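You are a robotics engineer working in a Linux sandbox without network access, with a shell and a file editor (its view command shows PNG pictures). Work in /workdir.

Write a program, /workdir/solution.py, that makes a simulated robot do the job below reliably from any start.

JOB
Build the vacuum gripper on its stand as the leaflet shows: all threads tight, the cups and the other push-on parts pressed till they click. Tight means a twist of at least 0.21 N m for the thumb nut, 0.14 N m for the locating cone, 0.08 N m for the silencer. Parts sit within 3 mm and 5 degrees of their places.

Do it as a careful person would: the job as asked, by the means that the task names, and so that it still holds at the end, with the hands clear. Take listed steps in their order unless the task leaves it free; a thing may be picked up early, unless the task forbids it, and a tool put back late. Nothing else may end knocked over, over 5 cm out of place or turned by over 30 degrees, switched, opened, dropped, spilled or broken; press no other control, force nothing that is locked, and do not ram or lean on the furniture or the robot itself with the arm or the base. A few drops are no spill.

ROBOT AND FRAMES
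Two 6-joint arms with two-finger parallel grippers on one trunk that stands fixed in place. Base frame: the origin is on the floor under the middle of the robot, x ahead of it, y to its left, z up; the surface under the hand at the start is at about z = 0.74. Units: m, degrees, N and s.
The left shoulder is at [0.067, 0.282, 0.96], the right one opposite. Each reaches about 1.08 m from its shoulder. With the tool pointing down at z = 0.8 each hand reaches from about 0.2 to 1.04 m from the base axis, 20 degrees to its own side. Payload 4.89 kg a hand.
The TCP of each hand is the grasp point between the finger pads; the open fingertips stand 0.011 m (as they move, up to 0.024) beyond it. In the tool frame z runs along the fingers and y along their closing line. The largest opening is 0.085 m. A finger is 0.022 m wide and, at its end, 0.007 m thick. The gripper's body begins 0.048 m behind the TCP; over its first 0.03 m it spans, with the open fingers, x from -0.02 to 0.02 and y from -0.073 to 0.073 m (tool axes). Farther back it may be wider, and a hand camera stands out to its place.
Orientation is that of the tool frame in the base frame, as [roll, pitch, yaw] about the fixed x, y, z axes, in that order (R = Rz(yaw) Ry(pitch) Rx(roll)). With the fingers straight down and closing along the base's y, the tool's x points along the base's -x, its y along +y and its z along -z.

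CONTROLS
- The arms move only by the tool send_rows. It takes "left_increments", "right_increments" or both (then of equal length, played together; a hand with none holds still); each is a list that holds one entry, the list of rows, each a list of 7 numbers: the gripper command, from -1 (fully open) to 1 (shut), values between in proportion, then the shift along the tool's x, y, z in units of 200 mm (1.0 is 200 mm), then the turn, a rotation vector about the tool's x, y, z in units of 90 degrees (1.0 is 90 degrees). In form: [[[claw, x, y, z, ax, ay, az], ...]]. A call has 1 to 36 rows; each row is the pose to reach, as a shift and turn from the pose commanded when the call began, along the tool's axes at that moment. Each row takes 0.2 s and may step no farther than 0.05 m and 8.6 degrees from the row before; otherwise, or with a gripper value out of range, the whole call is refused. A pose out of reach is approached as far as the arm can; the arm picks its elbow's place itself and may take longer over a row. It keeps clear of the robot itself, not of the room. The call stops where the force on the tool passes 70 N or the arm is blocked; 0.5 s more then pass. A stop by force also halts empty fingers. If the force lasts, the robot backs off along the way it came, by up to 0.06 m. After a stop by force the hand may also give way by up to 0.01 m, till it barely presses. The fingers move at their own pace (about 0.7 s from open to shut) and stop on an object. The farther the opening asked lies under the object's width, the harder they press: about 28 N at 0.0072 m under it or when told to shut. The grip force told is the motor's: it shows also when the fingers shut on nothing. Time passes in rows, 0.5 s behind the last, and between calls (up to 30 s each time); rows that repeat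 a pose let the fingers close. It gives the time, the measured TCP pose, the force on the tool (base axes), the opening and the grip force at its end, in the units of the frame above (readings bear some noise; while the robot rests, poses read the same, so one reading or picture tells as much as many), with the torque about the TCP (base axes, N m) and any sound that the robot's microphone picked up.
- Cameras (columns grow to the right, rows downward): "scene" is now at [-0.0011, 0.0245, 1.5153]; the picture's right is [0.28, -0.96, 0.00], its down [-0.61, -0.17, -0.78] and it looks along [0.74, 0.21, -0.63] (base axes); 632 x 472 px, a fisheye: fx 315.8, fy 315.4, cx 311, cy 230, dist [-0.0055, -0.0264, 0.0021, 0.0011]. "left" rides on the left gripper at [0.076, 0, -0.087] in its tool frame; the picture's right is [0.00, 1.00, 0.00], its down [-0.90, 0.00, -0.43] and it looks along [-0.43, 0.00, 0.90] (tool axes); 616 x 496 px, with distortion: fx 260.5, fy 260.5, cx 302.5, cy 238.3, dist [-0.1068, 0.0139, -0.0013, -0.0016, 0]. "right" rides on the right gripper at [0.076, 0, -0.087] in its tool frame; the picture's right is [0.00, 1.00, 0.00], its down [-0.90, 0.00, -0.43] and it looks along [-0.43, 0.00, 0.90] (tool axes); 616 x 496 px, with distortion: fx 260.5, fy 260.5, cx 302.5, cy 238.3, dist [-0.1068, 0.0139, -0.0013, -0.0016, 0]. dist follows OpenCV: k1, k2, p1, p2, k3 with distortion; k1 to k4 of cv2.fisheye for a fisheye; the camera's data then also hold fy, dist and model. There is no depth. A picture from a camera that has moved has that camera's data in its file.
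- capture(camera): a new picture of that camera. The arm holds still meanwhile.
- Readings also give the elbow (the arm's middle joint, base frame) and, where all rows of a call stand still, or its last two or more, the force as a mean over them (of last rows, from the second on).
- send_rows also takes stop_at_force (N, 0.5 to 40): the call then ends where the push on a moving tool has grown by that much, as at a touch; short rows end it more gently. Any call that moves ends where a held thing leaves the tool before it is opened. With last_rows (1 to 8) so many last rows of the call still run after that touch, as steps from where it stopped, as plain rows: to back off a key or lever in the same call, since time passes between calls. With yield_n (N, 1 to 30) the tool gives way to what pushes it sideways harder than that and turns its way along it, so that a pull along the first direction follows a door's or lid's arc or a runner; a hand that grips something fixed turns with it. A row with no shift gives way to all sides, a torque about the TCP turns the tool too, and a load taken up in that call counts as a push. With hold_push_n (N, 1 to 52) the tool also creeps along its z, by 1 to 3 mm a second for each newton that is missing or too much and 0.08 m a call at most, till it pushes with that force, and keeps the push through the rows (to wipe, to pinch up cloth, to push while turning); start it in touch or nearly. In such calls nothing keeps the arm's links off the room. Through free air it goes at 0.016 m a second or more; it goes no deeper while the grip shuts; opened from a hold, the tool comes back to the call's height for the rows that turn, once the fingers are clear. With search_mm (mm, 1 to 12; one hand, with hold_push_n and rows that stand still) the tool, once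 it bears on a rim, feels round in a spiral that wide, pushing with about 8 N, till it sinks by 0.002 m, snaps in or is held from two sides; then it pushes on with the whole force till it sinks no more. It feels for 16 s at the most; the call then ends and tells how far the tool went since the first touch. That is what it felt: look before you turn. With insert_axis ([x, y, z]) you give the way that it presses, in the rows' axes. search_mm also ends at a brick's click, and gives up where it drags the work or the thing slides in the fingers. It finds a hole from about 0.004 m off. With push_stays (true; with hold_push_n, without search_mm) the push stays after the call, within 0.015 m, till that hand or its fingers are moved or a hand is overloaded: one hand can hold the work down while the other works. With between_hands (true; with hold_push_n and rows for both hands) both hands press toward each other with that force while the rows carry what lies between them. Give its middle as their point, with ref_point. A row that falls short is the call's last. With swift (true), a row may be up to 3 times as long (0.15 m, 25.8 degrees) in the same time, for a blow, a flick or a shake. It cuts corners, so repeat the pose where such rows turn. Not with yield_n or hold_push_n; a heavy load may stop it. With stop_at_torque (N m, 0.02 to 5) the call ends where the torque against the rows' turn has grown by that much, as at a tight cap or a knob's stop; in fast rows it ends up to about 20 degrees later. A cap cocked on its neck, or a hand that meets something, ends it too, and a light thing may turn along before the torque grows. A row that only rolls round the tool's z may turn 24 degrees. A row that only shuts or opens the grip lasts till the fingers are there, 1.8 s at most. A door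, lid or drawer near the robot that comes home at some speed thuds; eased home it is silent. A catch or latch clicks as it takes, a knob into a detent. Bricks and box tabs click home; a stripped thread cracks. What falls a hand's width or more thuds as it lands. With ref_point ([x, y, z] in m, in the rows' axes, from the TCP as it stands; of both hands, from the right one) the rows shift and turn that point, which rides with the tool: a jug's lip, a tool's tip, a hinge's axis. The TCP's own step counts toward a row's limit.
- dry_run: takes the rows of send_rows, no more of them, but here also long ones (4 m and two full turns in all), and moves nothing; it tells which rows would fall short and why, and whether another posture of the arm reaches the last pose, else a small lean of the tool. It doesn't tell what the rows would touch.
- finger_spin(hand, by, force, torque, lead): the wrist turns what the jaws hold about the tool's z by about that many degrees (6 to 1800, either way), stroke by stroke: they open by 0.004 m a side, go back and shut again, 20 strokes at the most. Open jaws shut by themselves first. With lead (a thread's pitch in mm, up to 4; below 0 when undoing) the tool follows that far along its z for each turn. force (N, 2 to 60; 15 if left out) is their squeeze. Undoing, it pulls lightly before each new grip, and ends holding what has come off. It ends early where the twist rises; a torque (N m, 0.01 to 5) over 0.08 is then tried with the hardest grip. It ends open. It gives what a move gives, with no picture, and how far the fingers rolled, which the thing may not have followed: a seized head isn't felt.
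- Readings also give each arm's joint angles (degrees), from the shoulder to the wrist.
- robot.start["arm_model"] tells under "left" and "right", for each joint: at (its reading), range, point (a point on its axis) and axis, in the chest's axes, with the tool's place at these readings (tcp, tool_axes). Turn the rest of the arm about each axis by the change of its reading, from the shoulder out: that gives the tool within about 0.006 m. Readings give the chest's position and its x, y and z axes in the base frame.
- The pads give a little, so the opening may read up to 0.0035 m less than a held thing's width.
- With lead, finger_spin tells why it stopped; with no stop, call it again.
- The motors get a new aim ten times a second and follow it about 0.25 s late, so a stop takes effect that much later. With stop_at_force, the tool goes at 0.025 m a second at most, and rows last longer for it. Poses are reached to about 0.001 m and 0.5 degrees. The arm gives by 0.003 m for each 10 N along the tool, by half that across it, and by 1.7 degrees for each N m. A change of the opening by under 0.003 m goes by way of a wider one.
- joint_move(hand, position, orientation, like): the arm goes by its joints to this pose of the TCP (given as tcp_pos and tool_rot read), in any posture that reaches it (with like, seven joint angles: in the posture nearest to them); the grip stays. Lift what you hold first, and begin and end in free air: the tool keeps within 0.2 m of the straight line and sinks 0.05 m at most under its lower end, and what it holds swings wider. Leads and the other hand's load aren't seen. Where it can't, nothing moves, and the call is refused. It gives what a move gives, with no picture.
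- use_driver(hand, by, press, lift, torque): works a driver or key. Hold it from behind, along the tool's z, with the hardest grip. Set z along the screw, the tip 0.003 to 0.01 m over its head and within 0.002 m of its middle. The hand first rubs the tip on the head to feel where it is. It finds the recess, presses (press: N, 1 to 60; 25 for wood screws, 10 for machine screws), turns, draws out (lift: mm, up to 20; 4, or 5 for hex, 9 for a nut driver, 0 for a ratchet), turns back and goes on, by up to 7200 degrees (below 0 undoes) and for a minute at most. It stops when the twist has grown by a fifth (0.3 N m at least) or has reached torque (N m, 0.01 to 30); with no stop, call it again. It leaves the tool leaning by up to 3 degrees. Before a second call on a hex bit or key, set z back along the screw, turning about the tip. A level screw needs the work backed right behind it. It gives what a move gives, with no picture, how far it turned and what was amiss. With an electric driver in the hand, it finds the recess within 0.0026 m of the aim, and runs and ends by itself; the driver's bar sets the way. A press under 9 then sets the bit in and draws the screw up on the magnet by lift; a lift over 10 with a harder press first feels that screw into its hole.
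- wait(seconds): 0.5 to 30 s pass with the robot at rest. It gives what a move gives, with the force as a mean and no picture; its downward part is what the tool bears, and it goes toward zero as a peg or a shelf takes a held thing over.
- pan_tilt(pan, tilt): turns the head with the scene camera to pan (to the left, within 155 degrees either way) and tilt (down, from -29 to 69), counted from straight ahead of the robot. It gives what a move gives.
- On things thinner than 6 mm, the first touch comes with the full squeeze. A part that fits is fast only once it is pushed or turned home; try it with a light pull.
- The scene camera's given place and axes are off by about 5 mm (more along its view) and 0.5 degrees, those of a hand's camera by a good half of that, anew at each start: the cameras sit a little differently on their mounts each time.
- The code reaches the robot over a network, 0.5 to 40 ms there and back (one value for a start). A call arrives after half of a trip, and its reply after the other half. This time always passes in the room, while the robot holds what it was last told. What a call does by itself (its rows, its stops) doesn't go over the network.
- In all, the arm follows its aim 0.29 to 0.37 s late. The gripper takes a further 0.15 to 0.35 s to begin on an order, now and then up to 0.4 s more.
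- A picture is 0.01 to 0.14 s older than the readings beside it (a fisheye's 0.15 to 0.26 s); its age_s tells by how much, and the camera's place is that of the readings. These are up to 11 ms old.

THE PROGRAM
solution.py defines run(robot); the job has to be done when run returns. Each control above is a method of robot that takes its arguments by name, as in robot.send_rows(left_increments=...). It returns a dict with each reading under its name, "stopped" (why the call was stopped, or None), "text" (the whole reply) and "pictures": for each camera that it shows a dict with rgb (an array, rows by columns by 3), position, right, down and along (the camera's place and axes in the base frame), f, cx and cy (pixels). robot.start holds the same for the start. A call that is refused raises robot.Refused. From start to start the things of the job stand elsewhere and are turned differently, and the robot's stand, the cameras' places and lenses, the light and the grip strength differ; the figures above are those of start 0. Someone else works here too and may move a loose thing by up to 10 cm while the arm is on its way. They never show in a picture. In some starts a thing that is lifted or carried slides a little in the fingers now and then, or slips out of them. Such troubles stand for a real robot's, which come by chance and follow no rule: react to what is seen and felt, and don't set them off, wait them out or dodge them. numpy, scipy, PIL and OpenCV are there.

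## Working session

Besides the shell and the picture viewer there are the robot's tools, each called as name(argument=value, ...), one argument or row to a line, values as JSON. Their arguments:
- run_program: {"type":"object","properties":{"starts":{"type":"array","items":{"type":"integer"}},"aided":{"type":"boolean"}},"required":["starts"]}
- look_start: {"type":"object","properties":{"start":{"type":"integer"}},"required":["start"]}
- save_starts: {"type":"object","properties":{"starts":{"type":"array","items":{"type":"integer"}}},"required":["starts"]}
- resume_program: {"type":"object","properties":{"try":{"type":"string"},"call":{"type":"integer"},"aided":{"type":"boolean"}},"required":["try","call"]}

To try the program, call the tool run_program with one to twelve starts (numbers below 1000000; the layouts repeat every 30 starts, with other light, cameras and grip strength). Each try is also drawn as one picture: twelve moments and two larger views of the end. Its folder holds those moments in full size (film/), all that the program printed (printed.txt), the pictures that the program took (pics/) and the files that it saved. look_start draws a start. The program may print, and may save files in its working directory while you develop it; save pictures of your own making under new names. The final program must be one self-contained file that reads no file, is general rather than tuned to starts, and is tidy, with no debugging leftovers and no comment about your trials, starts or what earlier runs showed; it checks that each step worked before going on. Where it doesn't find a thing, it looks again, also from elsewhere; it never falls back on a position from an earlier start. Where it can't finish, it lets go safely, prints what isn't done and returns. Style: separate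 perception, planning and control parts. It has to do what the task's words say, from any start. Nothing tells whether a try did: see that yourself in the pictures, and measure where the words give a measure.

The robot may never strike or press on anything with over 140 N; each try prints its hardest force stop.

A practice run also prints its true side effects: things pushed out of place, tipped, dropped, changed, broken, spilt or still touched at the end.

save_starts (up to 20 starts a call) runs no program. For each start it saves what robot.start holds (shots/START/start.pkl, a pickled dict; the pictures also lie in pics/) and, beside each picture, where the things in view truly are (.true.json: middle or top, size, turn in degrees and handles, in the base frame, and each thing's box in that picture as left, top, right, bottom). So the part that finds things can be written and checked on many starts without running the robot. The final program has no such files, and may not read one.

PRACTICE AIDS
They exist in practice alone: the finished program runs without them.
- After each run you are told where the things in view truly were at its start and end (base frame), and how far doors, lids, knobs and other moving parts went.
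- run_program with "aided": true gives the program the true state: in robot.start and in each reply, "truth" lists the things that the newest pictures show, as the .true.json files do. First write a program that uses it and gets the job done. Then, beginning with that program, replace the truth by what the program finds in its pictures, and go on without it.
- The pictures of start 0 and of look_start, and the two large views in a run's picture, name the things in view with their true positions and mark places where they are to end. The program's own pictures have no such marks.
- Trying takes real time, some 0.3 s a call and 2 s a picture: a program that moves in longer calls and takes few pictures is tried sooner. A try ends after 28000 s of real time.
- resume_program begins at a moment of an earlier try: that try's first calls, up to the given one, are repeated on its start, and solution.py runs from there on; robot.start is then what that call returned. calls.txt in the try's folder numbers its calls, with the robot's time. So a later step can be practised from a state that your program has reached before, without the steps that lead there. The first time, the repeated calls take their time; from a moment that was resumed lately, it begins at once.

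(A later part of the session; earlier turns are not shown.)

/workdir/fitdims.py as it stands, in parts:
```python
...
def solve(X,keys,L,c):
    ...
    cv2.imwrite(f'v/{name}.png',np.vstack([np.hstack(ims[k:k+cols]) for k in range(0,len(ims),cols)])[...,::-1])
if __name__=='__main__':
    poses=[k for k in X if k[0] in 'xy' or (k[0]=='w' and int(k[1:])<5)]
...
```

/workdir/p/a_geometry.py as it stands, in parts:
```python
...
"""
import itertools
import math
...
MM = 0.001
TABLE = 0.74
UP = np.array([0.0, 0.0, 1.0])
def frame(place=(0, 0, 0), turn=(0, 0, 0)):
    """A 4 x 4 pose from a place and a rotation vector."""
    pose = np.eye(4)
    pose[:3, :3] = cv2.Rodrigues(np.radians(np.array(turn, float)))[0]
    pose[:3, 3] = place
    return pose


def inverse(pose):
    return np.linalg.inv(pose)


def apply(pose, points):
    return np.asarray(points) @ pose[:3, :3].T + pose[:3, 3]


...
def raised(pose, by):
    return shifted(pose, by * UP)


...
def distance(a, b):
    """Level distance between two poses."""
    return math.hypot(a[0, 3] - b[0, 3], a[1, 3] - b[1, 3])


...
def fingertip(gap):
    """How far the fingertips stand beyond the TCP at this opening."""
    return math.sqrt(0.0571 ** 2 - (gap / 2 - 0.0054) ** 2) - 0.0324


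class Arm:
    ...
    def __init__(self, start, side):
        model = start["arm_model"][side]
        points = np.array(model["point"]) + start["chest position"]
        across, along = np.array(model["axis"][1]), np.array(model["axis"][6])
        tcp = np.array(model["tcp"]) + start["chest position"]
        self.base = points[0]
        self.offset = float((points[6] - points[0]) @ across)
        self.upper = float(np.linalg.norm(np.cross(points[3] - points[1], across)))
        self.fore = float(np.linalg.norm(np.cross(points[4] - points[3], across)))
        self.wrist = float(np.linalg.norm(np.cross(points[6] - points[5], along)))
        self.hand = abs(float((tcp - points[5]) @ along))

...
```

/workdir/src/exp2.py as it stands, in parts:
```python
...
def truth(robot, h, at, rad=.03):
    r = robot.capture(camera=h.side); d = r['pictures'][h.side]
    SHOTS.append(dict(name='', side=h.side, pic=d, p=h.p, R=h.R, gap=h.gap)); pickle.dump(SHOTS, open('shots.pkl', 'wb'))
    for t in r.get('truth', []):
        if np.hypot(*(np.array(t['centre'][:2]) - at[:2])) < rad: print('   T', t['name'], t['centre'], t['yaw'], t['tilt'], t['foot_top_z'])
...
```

```bash
cd /workdir && cat > p/b_kit.py <<'E'


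# ======================================================================================
# The kit: what the things look like, and where the leaflet puts them
# ======================================================================================

class Box:
    """A block with its edges along the axes of its thing."""

    def __init__(self, paint, xs, ys, zs):
        self.paint = paint
        self.low, self.high = np.sort([xs, ys, zs]).T * MM
        self.faces = np.prod(self.high - self.low) / (self.high - self.low)
        self.area = 2 * self.faces.sum()

    def skin(self, count, chance):
        """Random points on the surface, with their normals."""
        points = chance.uniform(self.low, self.high, (count, 3))
        normals = np.eye(3)[chance.choice(3, count, p=self.faces / self.faces.sum())] * chance.choice([-1, 1], (count, 1))
        return np.where(normals > 0, self.high, np.where(normals < 0, self.low, points)), normals

    def depth(self, eye, rays, grow=0.0):
        """After how many lengths of each ray it enters the solid; infinite for a miss."""
        enter, leave = 0.0, np.inf
        for axis in range(3):
            along = np.where(rays[..., axis] == 0, 1e-9, rays[..., axis])
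            a, b = (self.low[axis] - grow - eye[..., axis]) / along, (self.high[axis] + grow - eye[..., axis]) / along
            enter, leave = np.maximum(enter, np.minimum(a, b)), np.minimum(leave, np.maximum(a, b))
        return np.where(enter < leave, enter, np.inf)

    def edges(self, eye):
        """Rows of point, tangent and weight along the edges that face the eye."""
        rows = [np.zeros((0, 7))]
        for axis, first, second in itertools.product(range(3), (0, 1), (0, 1)):
            sides = ((axis + 1) % 3, first), ((axis + 2) % 3, second)
            facing = sum(eye[k] > self.high[k] if upper else eye[k] < self.low[k] for k, upper in sides)
            if facing:
                count = max(1, int((self.high - self.low)[axis] / 0.003))
                share = np.zeros((count, 3))
                share[:, axis] = (np.arange(count) + 0.5) / count
                for k, upper in sides:
                    share[:, k] = upper
                rows.append(np.c_[self.low + share * (self.high - self.low), np.tile(np.eye(3)[axis], (count, 1)),
                                  np.full(count, 1.0 if facing == 1 else 0.3)])
        return np.vstack(rows)


class Turned:
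    """A solid of revolution about an upright axis, from its radii at rising heights."""

    def __init__(self, paint, profile, x=0.0, y=0.0):
        self.paint = paint
        self.axis = np.array([x, y, 0.0]) * MM
        self.profile = np.array([(0, profile[0][1]), *profile, (0, profile[-1][1])], float) * MM
        radius = self.profile[:, 0].max()
        self.low = self.axis + (-radius, -radius, self.profile[0, 1])
        self.high = self.axis + (radius, radius, self.profile[-1, 1])
        self.steps = np.diff(self.profile, axis=0)
        self.bands = np.pi * (self.profile[1:, 0] + self.profile[:-1, 0]) * np.hypot(*self.steps.T)
        self.area = self.bands.sum()

    def _points(self, radius, height, angle):
        return self.axis + np.c_[radius * np.cos(angle), radius * np.sin(angle), height + 0 * angle]

    def skin(self, count, chance):
        band = np.searchsorted(np.cumsum(self.bands), (np.arange(count) + 0.5) / count * self.area)
        radius, height = (self.profile[band] + chance.random((count, 1)) * self.steps[band]).T
        angle = 2.39996 * np.arange(count)
        outward, rise = (self.steps[band] / np.hypot(*self.steps[band].T)[:, None]).T
        return self._points(radius, height, angle), np.c_[rise * np.cos(angle), rise * np.sin(angle), -outward]

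    def depth(self, eye, rays, grow=0.0):
        x, y, z = np.moveaxis(eye - self.axis, -1, 0)
        dx, dy, dz = np.moveaxis(rays, -1, 0)
        dz = np.where(dz == 0, 1e-9, dz)
        nearest = np.inf
        for (radius, foot), (outward, rise) in zip(self.profile, self.steps):
            if rise > 0:
                a, b = (foot - grow - z) / dz, (foot + rise + grow - z) / dz
                enter, leave = np.maximum(np.minimum(a, b), 0), np.maximum(a, b)
                slope = outward / (rise + 2 * max(grow, 0))
                wide, widening = radius + grow + slope * (z - foot + max(grow, 0)), slope * dz
                square, linear = dx * dx + dy * dy - widening ** 2, x * dx + y * dy - wide * widening
                constant = x * x + y * y - wide ** 2
                with np.errstate(all="ignore"):
                    side = constant / (np.sqrt(linear ** 2 - square * constant) - linear)
                hit = np.where((square * enter + 2 * linear) * enter + constant < 0, enter, side)
                nearest = np.minimum(nearest, np.where((hit >= enter) & (hit < leave), hit, np.inf))
        return nearest

    def edges(self, eye):
        x, y, z = eye - self.axis
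        away, toward = math.hypot(x, y) + 1e-9, math.atan2(y, x)
        rows = [np.zeros((0, 7))]
        for index, (radius, height) in enumerate(self.profile[1:-1], 1):
            angle = np.linspace(0, 2 * np.pi, max(12, int(radius * 4000)), endpoint=False)
            below, above = (rise * (away * np.cos(angle - toward) - radius) > outward * (z - height)
                            for outward, rise in self.steps[index - 1:index + 1])
            angle = angle[below != above]
            rows.append(np.c_[self._points(radius, height, angle), -np.sin(angle), np.cos(angle), 0 * angle, 1 + 0 * angle])
            outward, rise = self.steps[index]
            cosine = (radius + outward * (z - height) / rise) / away if rise > 0 else 1
            share = np.arange(0.0007, rise, 0.0015) / max(rise, 1e-9)
            for side in (-1, 1) if abs(cosine) < 1 else ():
                angle = toward + side * math.acos(cosine) + 0 * share
                rows.append(np.c_[self._points(radius + share * outward, height + share * rise, angle),
                                  outward * np.cos(angle), outward * np.sin(angle), rise + 0 * angle, 1 + 0 * angle])
        return np.vstack(rows)


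def stud(paint, x, y, radius, foot, top):
    return Turned(paint, [(radius, foot), (radius, top - 0.7), (radius - 0.7, top)], x, y)


def hole(x, y, radius, level):
    return Turned("dark", [(radius, level), (radius, level + 0.05)], x, y)


class Kind:
    """A shape that stands on z = 0. The pads take it across its y, `width` apart, with the fingertips
    `grip` over its foot. `keys` are the solids that tell its two ends apart."""

    def __init__(self, name, solids, keys=(), width=0.0, grip=0.0, lean=0.0):
        self.name, self.solids, self.keys = name, [*solids, *keys], list(keys)
        self.width, self.grip, self.lean = width * MM, grip * MM, lean
        self.round = isinstance(solids[0], Turned)
        self.low = np.min([solid.low for solid in self.solids], axis=0)
        self.high = np.max([solid.high for solid in self.solids], axis=0)
        self.middle = (self.low + self.high) / 2
        self.radius = float(np.linalg.norm(self.high - self.middle))
        self.hull = self.skin(600)[0]
        self.samples = self.skin(90 if self.round else 260)

    def skin(self, count):
        """Points on the outside, their normals and their paints."""
        chance, area = np.random.default_rng(0), sum(solid.area for solid in self.solids)
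        pieces = []
        for solid in self.solids:
            points, normals = solid.skin(round(count * solid.area / area), chance)
            free = self.depth(points + 0.0002 * normals, normals) > 0
            pieces.append((points[free], normals[free], np.full(free.sum(), list(PAINTS).index(solid.paint))))
        return [np.concatenate(column) for column in zip(*pieces)]

    def depth(self, eye, rays, grow=0.0):
        return functools.reduce(np.minimum, (solid.depth(eye, rays, grow) for solid in self.solids))

    def resting(self, tilt=0.0):
        """Its pose with its middle over the origin, tilted about its y and lying on z = 0."""
        if self.lean:
            return frame(turn=(0, self.lean, 0))
        pose = frame(turn=(0, tilt, 0)) @ frame(-self.middle)
        return raised(pose, -apply(pose, self.hull)[:, 2].min())


@dataclass(eq=False)
class Thing:
    kind: Kind
    pose: np.ndarray

    @property
    def middle(self):
        return apply(self.pose, self.kind.middle)

    @property
    def tilt(self):
        return math.degrees(math.acos(np.clip(self.pose[2, 2], -1, 1)))

    def depth(self, eye, rays, grow=0.0):
        return self.kind.depth(apply(inverse(self.pose), eye), rays @ self.pose[:3, :3], grow)


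#PAINTS#

STAND = Kind("stand", [
    Box("dark", (-59.9, 59.9), (-65.9, 65.9), (33.3, 43.8)), Box("teal", (-68.8, 68.8), (-66.7, 66.7), (0, 4.6)),
    Turned("dark", [(35, 4.6), (35, 33.3)]),
], keys=[stud("steel", -30, -35, 5, 43.8, 59), stud("steel", 30, 35, 3.5, 43.8, 59)])
LEAFLET = Kind("leaflet", [Box("paper", (0, 4), (-212, 212), (0, 297))], lean=28)
BEAM = Kind("beam", [
    Box("orange", (-45, 45), (-65, 65), (0, 5.6)), Box("bar", (-160.4, 160.4), (-17.5, 17.5), (5.6, 25.3)),
    *[stud("steel", 88 * side, 0, 3.9, 25.3, 51.1) for side in (-1, 1)],
    *[stud("steel", 144 * side, 0, 3.7, 25.3, 34.9) for side in (-1, 1)],
    *[Box("dark", (x + 14 * side, x + 18.9 * side), (-17.5, 17.5), (25.3, 33.6)) for x in (-88, 88) for side in (-1, 1)],
], keys=[
    hole(-30, -35, 5.5, 5.6), hole(30, 35, 4, 5.6), stud("brass", -18, 50, 4.9, 5.6, 16.6), stud("steel", 18, -50, 3.9, 5.6, 16.6),
    stud("steel", -25, 0, 2.9, 25.3, 35.3), stud("steel", 25, 0, 4.8, 25.3, 35.3),
], width=36, grip=10)
CROSS_ARM = Kind("cross arm", [
    Box("blue", (-107.8, 107.8), (-12.9, 12.9), (0, 13.3)), hole(0, 0, 4.7, 13.3),
    *[Turned("steel", [(5.4, 18), (5.4, 42.7)], 92 * side) for side in (-1, 1)],
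    *[stud("brass", 92 * side, 0, 3.1, 42.7, 51.6) for side in (-1, 1)],
    *[Turned("brass", [(9, 13.3), (9, 18)], 92 * side) for side in (-1, 1)],
], width=26, grip=4)
EJECTOR = Kind("ejector", [Box("red", (-39.6, 39.6), (-14.6, 14.6), (0, 26.7))],
               keys=[stud("brass", -25, 0, 2.9, 26.7, 36.7), stud("steel", 25, 0, 4.7, 26.7, 36.7)], width=30, grip=7)
NUT = Kind("thumb nut", [Turned("brass", [(9.1, 0), (9.1, 2.9), (13, 2.9), (13, 19.2)]), hole(0, 0, 4, 19.2)], width=27.5, grip=4)
SILENCER = Kind("silencer", [Turned("grey", [(10.3, 0), (10.3, 30.7), (8, 39.3)])], width=20.7, grip=10)
FILTER = Kind("filter", [Turned("green", [(12.8, 0), (12.8, 28.7), (9, 33)])], width=26, grip=7)
PLUG = Kind("plug", [Turned("brass", [(10.2, 0), (10.2, 29.2), (6.5, 32.2), (6.5, 36.9), (7.6, 38.9), (7.6, 41.9), (5.6, 44.9)])],
            width=20.7, grip=12)
SENSOR = Kind("sensor", [Turned("yellow", [(8.9, 0), (8.9, 53), (6.9, 55)]), hole(0, 0, 6, 55)], width=17.7, grip=20)
CONE = Kind("cone", [Turned("white", [(11.9, 0), (11.9, 49.7), (3.9, 69.6)])], width=24, grip=24)
SPRING = Kind("spring", [Turned("coil", [(8, 0), (8, 23)])], width=17.2, grip=5)
CUP = Kind("cup", [Turned("dark", [(11.1, 0), (11.1, 5.6), (17.3, 15.2), (10.8, 24.6), (19.5, 28.5), (19.5, 29.5)])], width=35.5, grip=7)


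def gripper(gap):
    """The hand's outline at this opening, in the tool's frame: the fingers first."""
    half, tip = gap / MM / 2, fingertip(gap) / MM
    pieces = [((-11, 11), (half, half + 7), (tip - 38, tip)), ((-11, 11), (half, half + 13), (tip - 38, tip - 6)),
              ((-14, 14), (half, half + 32), (tip - 52, tip - 38)), ((-20, 20), (min(half, 30), 75), (-95, tip - 50))]
    fingers = [Box("dark", xs, np.multiply(ys, side), zs) for xs, ys, zs in pieces for side in (-1, 1)]
    return fingers + [Box("dark", (-20, 20), (-38, 38), (-97, -48)), Box("dark", (-38, 38), (-38, 38), (-160, -97)),
                      Box("dark", (-56, -30), (-17, 17), (-122, -82))]
E
cat > p/c_perception.py <<'E'


# ======================================================================================
# Perception
# ======================================================================================

SHADE_AXES = np.arange(-1.8, 2.6, 0.05), np.arange(-2.6, 2.0, 0.05), np.arange(-2.8, 1.6, 0.15)


def shades(image):
    """Each pixel's redness, blueness and lightness, as logarithms and counted from the bench's."""
    red, green, blue = cv2.split(cv2.log(image.astype(np.float32) + 8))
    layers = red - green, blue - green, (red + green + blue) / 3
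    bench = (layers[0] < -0.1) & (layers[1] < -0.04) & (layers[2] > 3.9)
    return [layer - (np.median(layer[bench][::7]) if bench.any() else 0) for layer in layers]


@functools.cache
def likelihoods():
    """For each paint, the log likelihood of every shade."""
    tables = []
    for mixture in PAINTS.values():
        density = 0.0
        for weight, *shape in mixture:
            bells = [np.exp(-0.5 * ((axis - mean) / spread) ** 2) / spread for axis, mean, spread in zip(SHADE_AXES, shape[:3], shape[3:])]
            density = density + weight * np.einsum("i,j,k->ijk", *bells)
        tables.append(np.log(density + 0.02).ravel().astype(np.float16))
    return np.array(tables)


class Camera:
    """A hand's camera: its lens, and how it sits on the tool."""

    def __init__(self, picture, tool):
        self.shape = picture["rgb"].shape[:2]
        self.focal, self.centre = np.array([picture["f"], picture["fy"]]), np.array([picture["cx"], picture["cy"]])
        self.bend = np.array(picture["dist"], float)
        pose = frame(picture["position"])
        pose[:3, :3] = Rotation.from_matrix(np.array([picture["right"], picture["down"], picture["along"]]).T).as_matrix()
        self.mount = inverse(tool) @ pose
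        self.cast_rays()

    def cast_rays(self):
        matrix = np.array([[self.focal[0], 0, self.centre[0]], [0, self.focal[1], self.centre[1]], [0, 0, 1]])
        pixels = np.indices(self.shape, np.float32)[::-1].reshape(2, -1).T.reshape(-1, 1, 2).copy()
        flat = cv2.undistortPointsIter(pixels, matrix, self.bend, None, None, (cv2.TERM_CRITERIA_COUNT, 12, 0))
        self.rays = np.dstack([flat.reshape(*self.shape, 2), np.ones(self.shape, np.float32)])

    def project(self, points):
        """The pixels of points in the camera's frame."""
        k1, k2, p1, p2, k3 = map(float, self.bend)
        ahead = np.maximum(points[..., 2], 0.002)
        x, y = points[..., 0] / ahead, points[..., 1] / ahead
        square = x * x + y * y
        scale = 1 + square * (k1 + square * (k2 + square * k3)) + 2 * p1 * y + 2 * p2 * x
        return np.stack([(x * scale + p2 * square) * float(self.focal[0]) + float(self.centre[0]),
                         (y * scale + p1 * square) * float(self.focal[1]) + float(self.centre[1])], axis=-1)


class View:
    """One picture from a hand, and how much of it the known things explain."""

    def __init__(self, camera, rgb, tool, gap):
        self.camera, self.tool = camera, tool
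        self.image = cv2.GaussianBlur(rgb, (0, 0), 0.6)
        self.hand = Thing(Kind("hand", gripper(gap)), tool)
        self.shades = np.zeros(camera.shape, np.int32)
        for layer, axis in zip(shades(self.image), SHADE_AXES):
            self.shades = self.shades * len(axis) + np.clip(np.rint((layer - axis[0]) / (axis[1] - axis[0])), 0, len(axis) - 1).astype(np.int32)
        self.free = self.known = None

    @property
    def pose(self):
        return self.tool @ self.camera.mount

    def project(self, points):
        return self.camera.project(apply(inverse(self.pose), points))

    def cell(self, pixels, border=0):
        """Array indices of pixels, and which of them lie in the picture."""
        rows, columns = self.camera.shape
        u, v = pixels[..., 0], pixels[..., 1]
        inside = (u >= border) & (u <= columns - 1 - border) & (v >= border) & (v <= rows - 1 - border)
        return ((np.clip(v, 0, rows - 1) + 0.5).astype(np.int32), (np.clip(u, 0, columns - 1) + 0.5).astype(np.int32)), inside

    def likelihood(self, paint, where=slice(None)):
        return likelihoods()[list(PAINTS).index(paint)][self.shades[where]]

    def trace(self, thing, solid, grow):
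        """The window of the picture in which a solid may show, and its depth there."""
        local = inverse(thing.pose) @ self.pose
        lattice = np.array(list(itertools.product(*np.linspace(solid.low - grow, solid.high + grow, 3).T)))
        pixels = self.camera.project(apply(inverse(local), lattice))
        first, last = (np.clip(corner, 0, self.camera.shape[::-1]).astype(int) for corner in (pixels.min(0) - 4, pixels.max(0) + 5))
        window = slice(first[1], last[1]), slice(first[0], last[0])
        return window, solid.depth(local[:3, 3].astype(np.float32), self.camera.rays[window] @ local[:3, :3].T.astype(np.float32), grow)

    def explain(self, bench, things):
        """Starts afresh: `free` is how far each ray over the bench runs unhindered, `known` how well its pixel is explained."""
        self.free, self.known = np.zeros(self.camera.shape, np.float16), self.likelihood("bench")
        window, depth = self.trace(bench, bench.kind.solids[0], 0)
        self.free[window] = np.where(np.isfinite(depth), np.inf, 0)
        for thing in [self.hand, *things]:
            self.add(thing)

    def add(self, thing, grow=0.003):
        for solid in thing.kind.solids:
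            window, depth = self.trace(thing, solid, grow)
            self.free[window] = np.minimum(self.free[window], depth)
            self.known[window] = np.where(np.isfinite(depth), np.maximum(self.known[window], self.likelihood(solid.paint, window)), self.known[window])

    def strange_spots(self):
        """Where the bench should be bare, but something else shows."""
        strange = np.isinf(self.free) & (self.known < -2)
        _, _, sizes, centres = cv2.connectedComponentsWithStats(cv2.morphologyEx(strange.astype(np.uint8), cv2.MORPH_OPEN, np.ones((4, 4))))
        spots = []
        for size, (u, v) in zip(sizes[1:, cv2.CC_STAT_AREA], centres[1:].astype(int)):
            ray = self.pose[:3, :3] @ self.camera.rays[v, u]
            depth = (TABLE + 0.01 - self.pose[2, 3]) / ray[2]
            if size * (depth / self.camera.focal[0]) ** 2 > 0.00012:
                spots.append(self.pose[:3, 3] + depth * ray)
        return spots


def find_bench(views):
    """The bench's top: the largest patch of its colour in the plane of the table."""
    cell, corner = 0.006, np.array([0.3, -1.1])
    grid = np.dstack([*(np.indices((230, 370)) * cell + corner[:, None, None]), np.full((230, 370), TABLE)])
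    green = np.zeros(grid.shape[:2], np.uint8)
    for view in views:
        where, inside = view.cell(view.project(grid))
        green += inside & (view.likelihood("bench", where) > 2)
    labels, _ = ndimage.label(ndimage.binary_opening(green > 0, iterations=3))
    patch = np.argwhere(labels == np.bincount(labels.ravel())[1:].argmax() + 1)
    middle, sides, turn = cv2.minAreaRect((patch * cell + corner).astype(np.float32))
    xs, ys = (np.array([-1, 1]) * (side / 2 - 0.006) / MM for side in sides)
    return Thing(Kind("bench", [Box("bench", xs, ys, (-1, 0))]), frame((*middle, TABLE), (0, 0, turn)))


def evidence(views, kind, poses):
    """For each pose: how much better the pictures are explained with such a thing, in all and per pixel."""
    points, normals, paints = kind.samples
    total, area, seen = np.zeros((3, len(poses)))
    for view in views:
        local = (inverse(view.pose) @ poses).astype(np.float32)
        turned = local[:, :3, :3].transpose(0, 2, 1)
        places = points.astype(np.float32) @ turned + local[:, None, :3, 3]
        where, inside = view.cell(view.camera.project(places))
        squared = np.einsum("hnk,hnk->hn", places, places)
        facing = np.maximum(-np.einsum("hnk,hnk->hn", normals.astype(np.float32) @ turned, places), 0) / np.sqrt(squared)
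        facing *= inside & (places[..., 2] < view.free[where])
        gain = np.clip(likelihoods()[paints, view.shades[where]].astype(np.float32) - view.known[where], -5, 3)
        total += (facing / squared * gain).sum(1)
        area += (facing / squared).sum(1)
        seen += facing.sum(1)
    return total, total / (area + 1e-6) * np.minimum(1, seen / (0.3 * len(points)))


def turned_about(poses, pivot, turns):
    """Poses, each turned about a point of its own by a rotation vector in the base's axes."""
    rotations = Rotation.from_rotvec(turns, degrees=True).as_matrix()
    result = poses.copy()
    result[:, :3, :3] = rotations @ poses[:, :3, :3]
    result[:, :3, 3] += (poses[:, :3, :3] - result[:, :3, :3]) @ pivot
    return result


def guesses(views, kind, tilts, aloft, chance):
    """Poses that put a point of the thing on a pixel of its colour that nothing explains yet."""
    points, _, paints = kind.samples
    paint = kind.solids[0].paint
    points = points[paints == list(PAINTS).index(paint)]
    eyes, rays = [], []
    for view in views:
        open_to_view = view.free > 0 if aloft else np.isinf(view.free)
        found = view.camera.rays[::2, ::2][(open_to_view & (view.likelihood(paint) - view.known > 3))[::2, ::2]]
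        rays.append(found @ view.pose[:3, :3].T)
        eyes.append(np.tile(view.pose[:3, 3], (len(found), 1)))
    eyes, rays = np.vstack(eyes), np.vstack(rays)
    count = (4000 if aloft else 1200) if len(rays) else 0
    picks = chance.integers(max(len(rays), 1), size=count)
    poses = np.array([kind.resting(tilt) for tilt in tilts])[chance.integers(len(tilts), size=count)]
    poses = turned_about(poses, kind.middle, chance.uniform(-180, 180, (count, 1)) * UP)
    poses[:, 2, 3] += TABLE + (chance.uniform(0, 0.1, count) if aloft else 0)
    marks = np.einsum("hij,hj->hi", poses[:, :3, :3], points[chance.integers(len(points), size=count)]) + poses[:, :3, 3]
    poses[:, :3, 3] += eyes[picks] + rays[picks] * (marks[:, 2:] - eyes[picks, 2:]) / rays[picks, 2:] - marks
    return poses


def find(views, kind, tilts=(0,), aloft=False):
    """The pose that the pictures speak for most, and how clearly. With `aloft` it need not lie on the bench."""
    chance = np.random.default_rng(1)
    poses = guesses(views, kind, tilts, aloft, chance)
    if not len(poses):
        return None, 0.0
    totals = np.concatenate([evidence(views, kind, poses[first:first + 600])[0] for first in range(0, len(poses), 600)])
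    best = poses[np.argsort(-totals)[:8]]
    free = np.array([1, 1, aloft]), np.array([aloft, aloft, 1])
    for spread in (0.3, 0.2, 0.12, 0.07, 0.04, 0.02, 0.01):
        steps = chance.normal(size=(2, len(best), 40, 3)) * spread * chance.random((2, len(best), 40, 1))
        steps[:, :, 0] = 0
        poses = turned_about(np.repeat(best, 40, axis=0), kind.middle, np.degrees(steps[1].reshape(-1, 3)) * free[1])
        poses[:, :3, 3] += steps[0].reshape(-1, 3) * kind.radius * free[0]
        totals, means = evidence(views, kind, poses)
        winners = totals.reshape(-1, 40).argmax(1) + 40 * np.arange(len(best))
        winners = winners[np.argsort(-totals[winners])][:max(3, len(best) - 2)]
        best = poses[winners]
    return best[0], float(means[winners[0]])


def edge_offsets(image, pixels, normals, span):
    """How far along its normal the likeliest edge lies from each pixel, and how strong it is."""
    offsets = np.arange(-span - 1, span + 1.01, 0.5)
    lines = pixels[:, None] + offsets[:, None] * normals[:, None]
    profile = sum(cv2.remap(image, (lines + aside * normals[:, None, ::-1] * (1, -1)).astype(np.float32), None, cv2.INTER_CUBIC)
                  .astype(np.float32) for aside in (-0.8, 0, 0.8)) / 3
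    slope = np.linalg.norm(profile[:, 2:] - profile[:, :-2], axis=2)
    before, here, after, offsets = slope[:, :-2], slope[:, 1:-1], slope[:, 2:], offsets[2:-2]
    merit = np.where((here >= before) & (here > after), here, 0) * np.exp(-0.5 * (offsets / (0.6 * span)) ** 2)
    peak = np.arange(len(pixels)), merit.argmax(1)
    between = 0.25 * (before - after)[peak] / np.minimum((before - 2 * here + after)[peak], -1e-6)
    return offsets[peak[1]] + between, here[peak] * (merit[peak] > 0)


def sightings(view, thing, scene, span, solids=None, focus=None):
    """The thing's visible edge points, their normals in the picture, the offsets of the edges found, and weights."""
    eye = view.pose[:3, 3]
    rows = np.vstack([solid.edges(apply(inverse(thing.pose), eye)) for solid in solids or thing.kind.solids])
    points = apply(thing.pose, rows[:, :3])
    keep = view.cell(view.project(points), span + 3)[1] & (np.linalg.norm(points - eye, axis=1) < 0.4)
    if focus is not None:
        keep &= np.linalg.norm(points - focus, axis=1) < 0.09
    rows, points = rows[keep], points[keep]
    rays, keep = points - eye, np.ones(len(points), bool)
    squared = np.einsum("nk,nk->n", rays, rays)
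    for other in [view.hand, *scene]:
        toward = other.middle - eye
        near = np.linalg.norm(np.clip(rays @ toward / squared, 0, 1)[:, None] * rays - toward, axis=1) < other.kind.radius + 0.002
        if near.any():
            keep[near] &= other.depth(eye, rays[near], 0.001 if other is view.hand else -0.0003) > 1
    rows, points = rows[keep], points[keep]
    if not len(points):
        return points, np.zeros((0, 2)), np.zeros(0), np.zeros(0)
    pixels, tangents = view.project(points), rows[:, 3:6] @ thing.pose[:3, :3].T
    normals = (view.project(points + 1e-4 * tangents / np.linalg.norm(tangents, axis=1)[:, None]) - pixels)[:, ::-1] * (1, -1)
    normals /= np.linalg.norm(normals, axis=1)[:, None] + 1e-12
    offsets, strength = edge_offsets(view.image, pixels, normals, span)
    return points, normals, offsets, rows[:, 6] * np.minimum(strength / 25, 1) * (strength > 6)


@dataclass
class Body:
    """Things that move as one. `slack` is how far (mm) and by how many degrees it may be off,
    along and about the axes of `pivot`."""
    things: list
    slack: tuple
    pivot: np.ndarray = None
    focus: np.ndarray = None
    moved: np.ndarray = field(default_factory=lambda: np.zeros(6))
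    support: float = 0.0


def refine(views, bodies, scene, spans=(6, 3, 2), cameras=()):
    """Moves the bodies, and tunes the given cameras, till the outlines lie on the pictures' edges."""
    camera_slack = (3, 3, 3, 0.5, 0.5, 0.5, 3, 3, 3)
    slack = np.concatenate([*(body.slack for body in bodies), *(camera_slack for _ in cameras)]) + 1e-4
    moved = np.zeros(len(slack))
    for span in spans:
        blocks, pivots = [], [frame(body.things[0].middle) if body.pivot is None else body.pivot for body in bodies]
        for (index, body), view in itertools.product(enumerate(bodies), views):
            for thing in body.things:
                points, normals, offsets, weights = sightings(view, thing, scene, span, focus=body.focus)
                if len(points) < 4:
                    continue
                pixels = view.project(points)
                per_mm = np.stack([((view.project(points + 0.1 * MM * axis) - pixels) * normals).sum(1) * 10 for axis in np.eye(3)], 1)
                columns, slopes = list(range(6 * index, 6 * index + 6)), [twist_slopes(points, per_mm, pivots[index])]
                if view.camera in cameras:
                    first = 6 * len(bodies) + 9 * cameras.index(view.camera)
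                    columns += range(first, first + 9)
                    zoom = ((pixels - view.camera.centre) / view.camera.focal * normals).sum(1)
                    slopes += [-twist_slopes(points, per_mm, view.pose), normals, zoom[:, None]]
                blocks.append((index, np.array(columns), np.hstack(slopes), offsets, weights))
        step, fitting = np.zeros(len(slack)), np.zeros((len(bodies), 2))
        for tolerance in (span, span / 2, span / 3, span / 4, span / 4, span / 4):
            matrix, vector, fitting = np.diag(slack ** -2.0), -moved / slack ** 2, 0 * fitting
            for index, columns, slopes, offsets, weights in blocks:
                misses = offsets - slopes @ step[columns]
                weighted = slopes.T * weights / (1 + (misses / tolerance) ** 2) ** 1.5
                matrix[np.ix_(columns, columns)] += weighted @ slopes
                vector[columns] += weighted @ offsets
                fitting[index] += ((weights > 0) & (abs(misses) < 1)).sum(), len(weights)
            step = np.linalg.solve(matrix, vector)
        moved += step
        for index, (body, pivot) in enumerate(zip(bodies, pivots)):
            twist = step[6 * index:6 * index + 6]
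            motion = pivot @ frame(twist[:3] * MM, twist[3:]) @ inverse(pivot)
            body.moved, body.support = moved[6 * index:6 * index + 6], fitting[index, 0] / (fitting[index, 1] + 10)
            for thing in body.things:
                thing.pose = motion @ thing.pose
        for camera, change in zip(cameras, step[6 * len(bodies):].reshape(-1, 9)):
            camera.mount = camera.mount @ frame(change[:3] * MM, change[3:6])
            camera.centre, camera.focal = camera.centre + change[6:8], camera.focal + change[8]
    for camera in cameras:
        camera.cast_rays()


def twist_slopes(points, per_mm, pivot):
    """Pixels per mm and per degree of a motion along and about the pivot's axes."""
    levers = np.cross((points - pivot[:3, 3]) / MM, per_mm) * math.radians(1)
    return np.hstack([per_mm @ pivot[:3, :3], levers @ pivot[:3, :3]])
E
sed -i 's/^import itertools/import functools\nimport itertools/' p/a_geometry.py
cat > paints.txt <<'E'
PAINTS = {k: [(1, 0, 0, 0, .1, .1, .3)] for k in 'bench dark teal steel bar coil grey white paper brass yellow green red blue orange'.split()}
E
cat > build.py <<'E'
import glob,sys
def source(upto='z'):
    s=''.join(open(f).read() for f in sorted(glob.glob('/workdir/p/*.py')) if f.split('/')[-1][0]<=upto)
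    return s.replace('#PAINTS#\n',open('/workdir/paints.txt').read())
if __name__=='__main__':
    s=source()
    for f in sys.argv[1:]: s+='\n'+open(f).read()
    open('/workdir/solution.py','w').write(s); print(len(s.split('\n')),'lines')
E
cat > dev.py <<'E'
import sys,os,glob,pickle,time
os.environ.setdefault('OPENBLAS_NUM_THREADS','1')
sys.path.insert(0,'/workdir'); import build
open('/workdir/lib_.py','w').write(build.source(os.environ.get('UPTO','z')))
from lib_ import *
import lib_
np.set_printoptions(suppress=True,precision=2,linewidth=220)
NAMES={'gripper beam':BEAM,'cross arm':CROSS_ARM,'vacuum ejector':EJECTOR,'thumb nut':NUT,'silencer':SILENCER,'vacuum filter':FILTER,'air coupling':PLUG,'part sensor':SENSOR,'locating cone':CONE,'coil spring':SPRING,'bellows cup':CUP}
def load(run):
    D=pickle.load(open(run+'/survey.pkl','rb')); cams={}; views=[]; truth={}
    for s in D['shots']:
        pic=dict(s['pic']); pic['rgb']=cv2.imdecode(pic['rgb'],1)
        if s['side'] not in cams: cams[s['side']]=Camera(pic,s['tool'])
        v=View(cams[s['side']],pic['rgb'],s['tool'],s['gap']); v.name=s['name']; v.side=s['side']; v.rgb=pic['rgb']; views.append(v)
        for t in s['truth']:
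            if t['name'] in NAMES: truth[t['name'],round(t['centre'][0],2),round(t['centre'][1],2)]=t
    T=[]
    for t in truth.values():
        k=NAMES[t['name']]; th=Thing(k,frame((*t['centre'][:2],TABLE),(0,0,t['yaw']+(90 if k is CROSS_ARM else 0))))
        if not any(distance(th.pose,o.pose)<.005 for o in T): T.append(th)
    return views,list(cams.values()),T,D['start']
def overlay(views,things,name='a',scale=1,cols=3,crop=(0,0,616,400),scene=None):
    ims=[]
    for v in views:
        im=cv2.resize(v.image,None,fx=scale,fy=scale,interpolation=cv2.INTER_CUBIC)
        for t in things:
            P=sightings(v,t,scene or things,2)[0]
            if len(P):
                for u in v.project(P): cv2.circle(im,tuple(np.round(((u+.5)*scale-.5)*16).astype(int)),12,(255,0,255),-1,cv2.LINE_AA,4)
        ims.append(im[crop[1]*scale:crop[3]*scale,crop[0]*scale:crop[2]*scale])
    while len(ims)%cols: ims.append(ims[0]*0)
    cv2.imwrite(f'/workdir/v/{name}.png',np.vstack([np.hstack(ims[k:k+cols]) for k in range(0,len(ims),cols)])[...,::-1])
RUNS=sorted(glob.glob('/workdir/runs/019_*'))
E
cat > t1.py <<'E'
from dev import *
for run in RUNS:
    t0=time.time(); views,cams,T,st=load(run)
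    meds=[]
    for v in views:
        r,g,b=cv2.split(np.log(v.image.astype(np.float32)+8)); m=(r-g<-.1)&(b-g<-.04)&((r+g+b)/3>3.9)
        meds.append([np.median((r-g)[m]),np.median((b-g)[m]),np.median((r+g+b)[m]/3),m.mean()])
    meds=np.array(meds)
    bodies=[Body([t],(1,1,0,0,0,1)) for t in T]
    t1=time.time(); refine(views,bodies,T,(8,6,4,3,2),cams)
    print(run[-2:],len(T),'L',meds[:10].mean(0),meds[:10].std(0)[:3],'R',meds[10:].mean(0),'t %.1f %.1f'%(t1-t0,time.time()-t1))
    print('    ',[(c.focal[0].round(2),c.centre.round(2),(c.mount[:3,3]*1000).round(1)) for c in cams],'rms',np.array([b.moved for b in bodies])[:,:2].std(0))
E
python t1.py
```

```text
32 19 L [-0.14 -0.14  4.9   0.4 ] [0.01 0.   0.08] R [-0.18 -0.15  4.78  0.45] t 6.0 11.4
     [(np.float64(261.29), array([302.22, 237.58]), array([ 78.4,  -1.8, -87.4])), (np.float64(261.86), array([301.71, 238.58]), array([ 76. ,   0.4, -89.5]))] rms [0.4 0.5]
33 20 L [-0.2  -0.1   4.97  0.42] [0.01 0.   0.07] R [-0.18 -0.12  4.87  0.46] t 16.7 8.0
     [(np.float64(261.0), array([301.56, 238.52]), array([ 78. ,   0.6, -90.9])), (np.float64(260.84), array([302.07, 238.82]), array([ 81.1,  -0.5, -89.3]))] rms [0.44 0.35]
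35 20 L [-0.14 -0.16  4.79  0.42] [0.   0.   0.06] R [-0.16 -0.14  4.88  0.41] t 2.2 6.9
     [(np.float64(260.27), array([301.81, 237.99]), array([ 78.8,  -2.2, -89.7])), (np.float64(261.38), array([301.65, 238.23]), array([ 77.3,  -1.2, -92.5]))] rms [0.38 0.35]
37 20 L [-0.15 -0.15  4.74  0.44] [0.   0.   0.07] R [-0.17 -0.2   4.85  0.4 ] t 1.7 10.3
     [(np.float64(260.44), array([301.94, 237.88]), array([ 78.1,  -1.6, -83.3])), (np.float64(261.49), array([302.51, 238.11]), array([ 74.9,   2. , -88.3]))] rms [0.45 0.31]
40 20 L [-0.23 -0.1   4.99  0.42] [0.01 0.   0.12] R [-0.21 -0.1   4.92  0.44] t 3.3 11.7
     [(np.float64(260.92), array([302.44, 238.48]), array([ 75.6,  -1.4, -84.7])), (np.float64(262.0), array([301.59, 238.  ]), array([ 77.7,   1.5, -89.6]))] rms [0.53 0.39]
43 20 L [-0.17 -0.13  4.94  0.46] [0.01 0.   0.08] R [-0.19 -0.12  5.    0.43] t 2.0 9.1
     [(np.float64(260.53), array([302.68, 238.32]), array([ 75.5,  -1.2, -82.7])), (np.float64(260.5), array([302.64, 237.49]), array([ 77.2,   1. , -86.7]))] rms [0.44 0.3 ]
46 20 L [-0.19 -0.06  5.    0.44] [0.01 0.   0.12] R [-0.17 -0.08  5.01  0.45] t 1.6 9.0
     [(np.float64(260.31), array([301.54, 236.92]), array([ 76.1,  -2.3, -83.7])), (np.float64(261.11), array([301.73, 237.72]), array([ 80.4,   1.7, -83.9]))] rms [0.32 0.29]
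49 20 L [-0.18 -0.14  4.89  0.43] [0.   0.   0.06] R [-0.2  -0.14  4.83  0.46] t 2.6 10.9
     [(np.float64(259.98), array([301.6 , 236.49]), array([ 78.2,   0.1, -91.5])), (np.float64(260.95), array([301.97, 238.19]), array([ 70.8,  -1.6, -82.8]))] rms [0.72 0.34]
52 20 L [-0.18 -0.16  4.87  0.44] [0.   0.   0.05] R [-0.16 -0.17  4.85  0.45] t 1.8 11.9
     [(np.float64(260.93), array([301.69, 238.38]), array([ 77.6,  -2. , -82.6])), (np.float64(261.12), array([302.23, 238.15]), array([ 81.3,  -1.3, -91.8]))] rms [1.49 0.34]
57 19 L [-0.14 -0.18  4.99  0.48] [0.   0.   0.05] R [-0.12 -0.18  4.97  0.39] t 2.1 8.3
     [(np.float64(260.56), array([301.78, 237.89]), array([ 74.2,   0.8, -82.1])), (np.float64(260.11), array([302.61, 236.9 ]), array([ 78.2,  -2. , -81.5]))] rms [0.39 0.33]
```

```bash
cd /workdir && python - <<'E'
s=open('p/c_perception.py').read()
s=s.replace("""    bench = (layers[0] < -0.1) & (layers[1] < -0.04) & (layers[2] > 3.9)
""","""    bench = (abs(layers[0] + layers[1] + 0.34) < 0.18) & (layers[2] > 3.9)
""")
s=s.replace('np.array([picture["cx"], picture["cy"]])','np.array([picture["cx"], picture["cy"]]) - 0.5')
s=s.replace("camera_slack = (3, 3, 3, 0.5, 0.5, 0.5, 3, 3, 3)","camera_slack = (3, 3, 3, 0.5, 0.5, 0.5, *LENS)")
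s=s.replace("def refine(","LENS=[0,0,0]\ndef refine(")
s=s.replace("""    eye = view.pose[:3, 3]
    rows = np.vstack""","""    eye = view.pose[:3, 3]
    rows = np.vstack""")
s=s.replace("""            for thing in body.things:
                points, normals""","""            for thing in filter(view.may_show, body.things):
                points, normals""")
s=s.replace("""    def likelihood(self, paint""","""    def may_show(self, thing):
        middle = apply(inverse(self.pose), thing.middle)
        return np.linalg.norm(middle) < 0.4 + thing.kind.radius and np.all(abs(middle[:2]) < 1.4 * middle[2] + 2 * thing.kind.radius)

    def likelihood(self, paint""")
open('p/c_perception.py','w').write(s)
E
cat > t1.py <<'E'
from dev import *
for run in [RUNS[i] for i in (1,4,7,8)]:
  for L in (0,3):
    lib_.LENS[:]=[L]*3
    views,cams,T,st=load(run); T0=[t.pose.copy() for t in T]
    bodies=[Body([t],(1,1,0,0,0,1)) for t in T]
    t1=time.time(); refine(views,bodies,T,(8,6,4,3,2),cams)
    E=np.array([(t.pose-p)[:2,3]*1000 for t,p in zip(T,T0)])
    res=np.concatenate([(lambda s:s[2][s[3]>.5])(sightings(v,t,T,2)) for v in views for t in T if v.may_show(t)])
    print(run[-2:],L,[(c.focal[0].round(2).item(),c.centre.round(2),(c.mount[:3,3]*1000).round(1)) for c in cams],'mean',E.mean(0),'rms',E.std(0),'max',abs(E).max().round(1),T[abs(E).max(1).argmax()].kind.name,'res %.3f'%np.median(abs(res)),'t %.1f'%(time.time()-t1))
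E
python t1.py
```

```text
33 0 [(260.5, array([302. , 237.8]), array([ 78. ,   0.8, -90.1])), (260.5, array([302. , 237.8]), array([ 81.2,  -0.5, -88.6]))] mean [0.14 0.01] rms [0.43 0.35] max 1.5 spring res 0.291 t 6.9
33 3 [(260.98, array([301.55, 238.5 ]), array([ 78. ,   0.6, -90.9])), (260.83, array([302.06, 238.82]), array([ 81.1,  -0.6, -89.3]))] mean [ 0.12 -0.02] rms [0.43 0.36] max 1.5 spring res 0.290 t 5.2
40 0 [(260.5, array([302. , 237.8]), array([ 75.6,  -1.8, -84. ])), (260.5, array([302. , 237.8]), array([ 77. ,   1.8, -88.1]))] mean [ 0.14 -0.08] rms [0.56 0.39] max 1.9 spring res 0.275 t 6.3
40 3 [(260.92, array([302.43, 238.47]), array([ 75.6,  -1.4, -84.7])), (261.97, array([301.59, 237.97]), array([ 77.7,   1.6, -89.6]))] mean [ 0.16 -0.04] rms [0.54 0.39] max 1.9 spring res 0.276 t 6.0
49 0 [(260.5, array([302. , 237.8]), array([ 78. ,   0.4, -92.5])), (260.5, array([302. , 237.8]), array([ 70.7,  -1.5, -82.2]))] mean [ 0.63 -0.1 ] rms [0.74 0.33] max 2.3 spring res 0.294 t 6.6
49 3 [(259.99, array([301.6 , 236.48]), array([ 78.2,   0.1, -91.5])), (260.93, array([301.97, 238.17]), array([ 70.8,  -1.6, -82.8]))] mean [ 0.62 -0.09] rms [0.72 0.35] max 2.2 spring res 0.292 t 6.9
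52 0 [(260.5, array([302. , 237.8]), array([ 77.5,  -1.8, -82. ])), (260.5, array([302. , 237.8]), array([ 81.1,  -1.5, -91. ]))] mean [-0.09 -0.27] rms [1.56 0.33] max 6.7 spring res 0.299 t 5.6
52 3 [(260.92, array([301.69, 238.38]), array([ 77.6,  -2. , -82.6])), (261.11, array([302.22, 238.11]), array([ 81.3,  -1.3, -91.7]))] mean [-0.08 -0.28] rms [1.52 0.34] max 6.5 spring res 0.299 t 7.0
```

```bash
cd /workdir && python - <<'E'
s=open('p/c_perception.py').read()
s=s.replace("LENS=[0,0,0]\n","").replace("camera_slack = (3, 3, 3, 0.5, 0.5, 0.5, *LENS)","camera_slack = (3, 3, 3, 0.5, 0.5, 0.5)")
s=s.replace("""                    first = 6 * len(bodies) + 9 * cameras.index(view.camera)
                    columns += range(first, first + 9)
                    zoom = ((pixels - view.camera.centre) / view.camera.focal * normals).sum(1)
                    slopes += [-twist_slopes(points, per_mm, view.pose), normals, zoom[:, None]]
""","""                    first = 6 * (len(bodies) + cameras.index(view.camera))
                    columns += range(first, first + 6)
                    slopes.append(-twist_slopes(points, per_mm, view.pose))
""")
s=s.replace("""reshape(-1, 9)):
            camera.mount = camera.mount @ frame(change[:3] * MM, change[3:6])
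            camera.centre, camera.focal = camera.centre + change[6:8], camera.focal + change[8]
    for camera in cameras:
        camera.cast_rays()
""","""reshape(-1, 6)):
            camera.mount = camera.mount @ frame(change[:3] * MM, change[3:])
""")
s=s.replace("""        self.cast_rays()

    def cast_rays(self):
""","")
open('p/c_perception.py','w').write(s)
E
cat > t2.py <<'E'
from dev import *
def crops(views,things,scene,name='a',n=8,half=32,scale=3,marks=True):
    rows=[]
    for t in things:
        vs=[v for v in views if v.cell(v.project(t.middle[None]),half)[1][0] and v.project(t.middle[None])[0,1]<330]
        vs.sort(key=lambda v:np.linalg.norm(v.pose[:3,3]-t.middle)); ims=[]
        for v in vs[:n]:
            c=v.project(t.middle[None])[0].astype(int)
            im=cv2.resize(v.image[c[1]-half:c[1]+half,c[0]-half:c[0]+half],None,fx=scale,fy=scale,interpolation=cv2.INTER_CUBIC)
            P=sightings(v,t,scene,2)[0]
            if len(P) and marks:
                for u in v.project(P)-c+half: cv2.circle(im,tuple(np.round(((u+.5)*scale-.5)*16).astype(int)),12,(255,0,255),-1,cv2.LINE_AA,4)
            ims.append(im)
        while len(ims)<n: ims.append(np.zeros((2*half*scale,)*2+(3,),np.uint8))
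        rows.append(np.hstack(ims))
    cv2.imwrite(f'v/{name}.png',np.vstack(rows)[...,::-1])
if __name__=='__main__':
    views,cams,T,st=load(RUNS[8]); T0=[t.pose.copy() for t in T]
    refine(views,[Body([t],(1,1,0,0,0,1)) for t in T],T,(8,6,4,3,2),cams)
    for t,p in zip(T,T0): print(t.kind.name,p[:2,3]*1000,(t.pose-p)[:2,3]*1000)
    crops(views,[t for t in T if t.kind is SPRING],T)
E
python t2.py
```

```text
beam [829. 156.] [ 0.13 -0.08]
cross arm [833. 329.] [-0.13 -0.49]
spring [695. -54.] [ 0.1  -0.25]
spring [958.  10.] [ 0.63 -0.35]
cross arm [963. 453.] [-0.33 -0.6 ]
spring [ 877. -276.] [-6.66  0.79]
spring [726. -98.] [ 0.84 -0.44]
thumb nut [ 809. -188.] [-0.26  0.07]
cone [1025. -381.] [0.11 0.22]
cup [ 749. -260.] [ 0.13 -0.19]
cup [ 738. -498.] [ 0.93 -0.73]
thumb nut [ 975. -438.] [-0.21 -0.35]
cone [ 755. -334.] [ 0.13 -0.51]
cup [ 950. -294.] [ 0.13 -0.37]
cup [ 813. -542.] [ 0.12 -0.3 ]
ejector [ 658. -241.] [-0.12 -0.2 ]
silencer [ 943. -235.] [ 0.91 -0.55]
filter [1006. -127.] [ 0.72 -0.53]
sensor [ 895. -539.] [ 0.66 -0.33]
plug [ 727. -568.] [ 0.32 -0.28]
```

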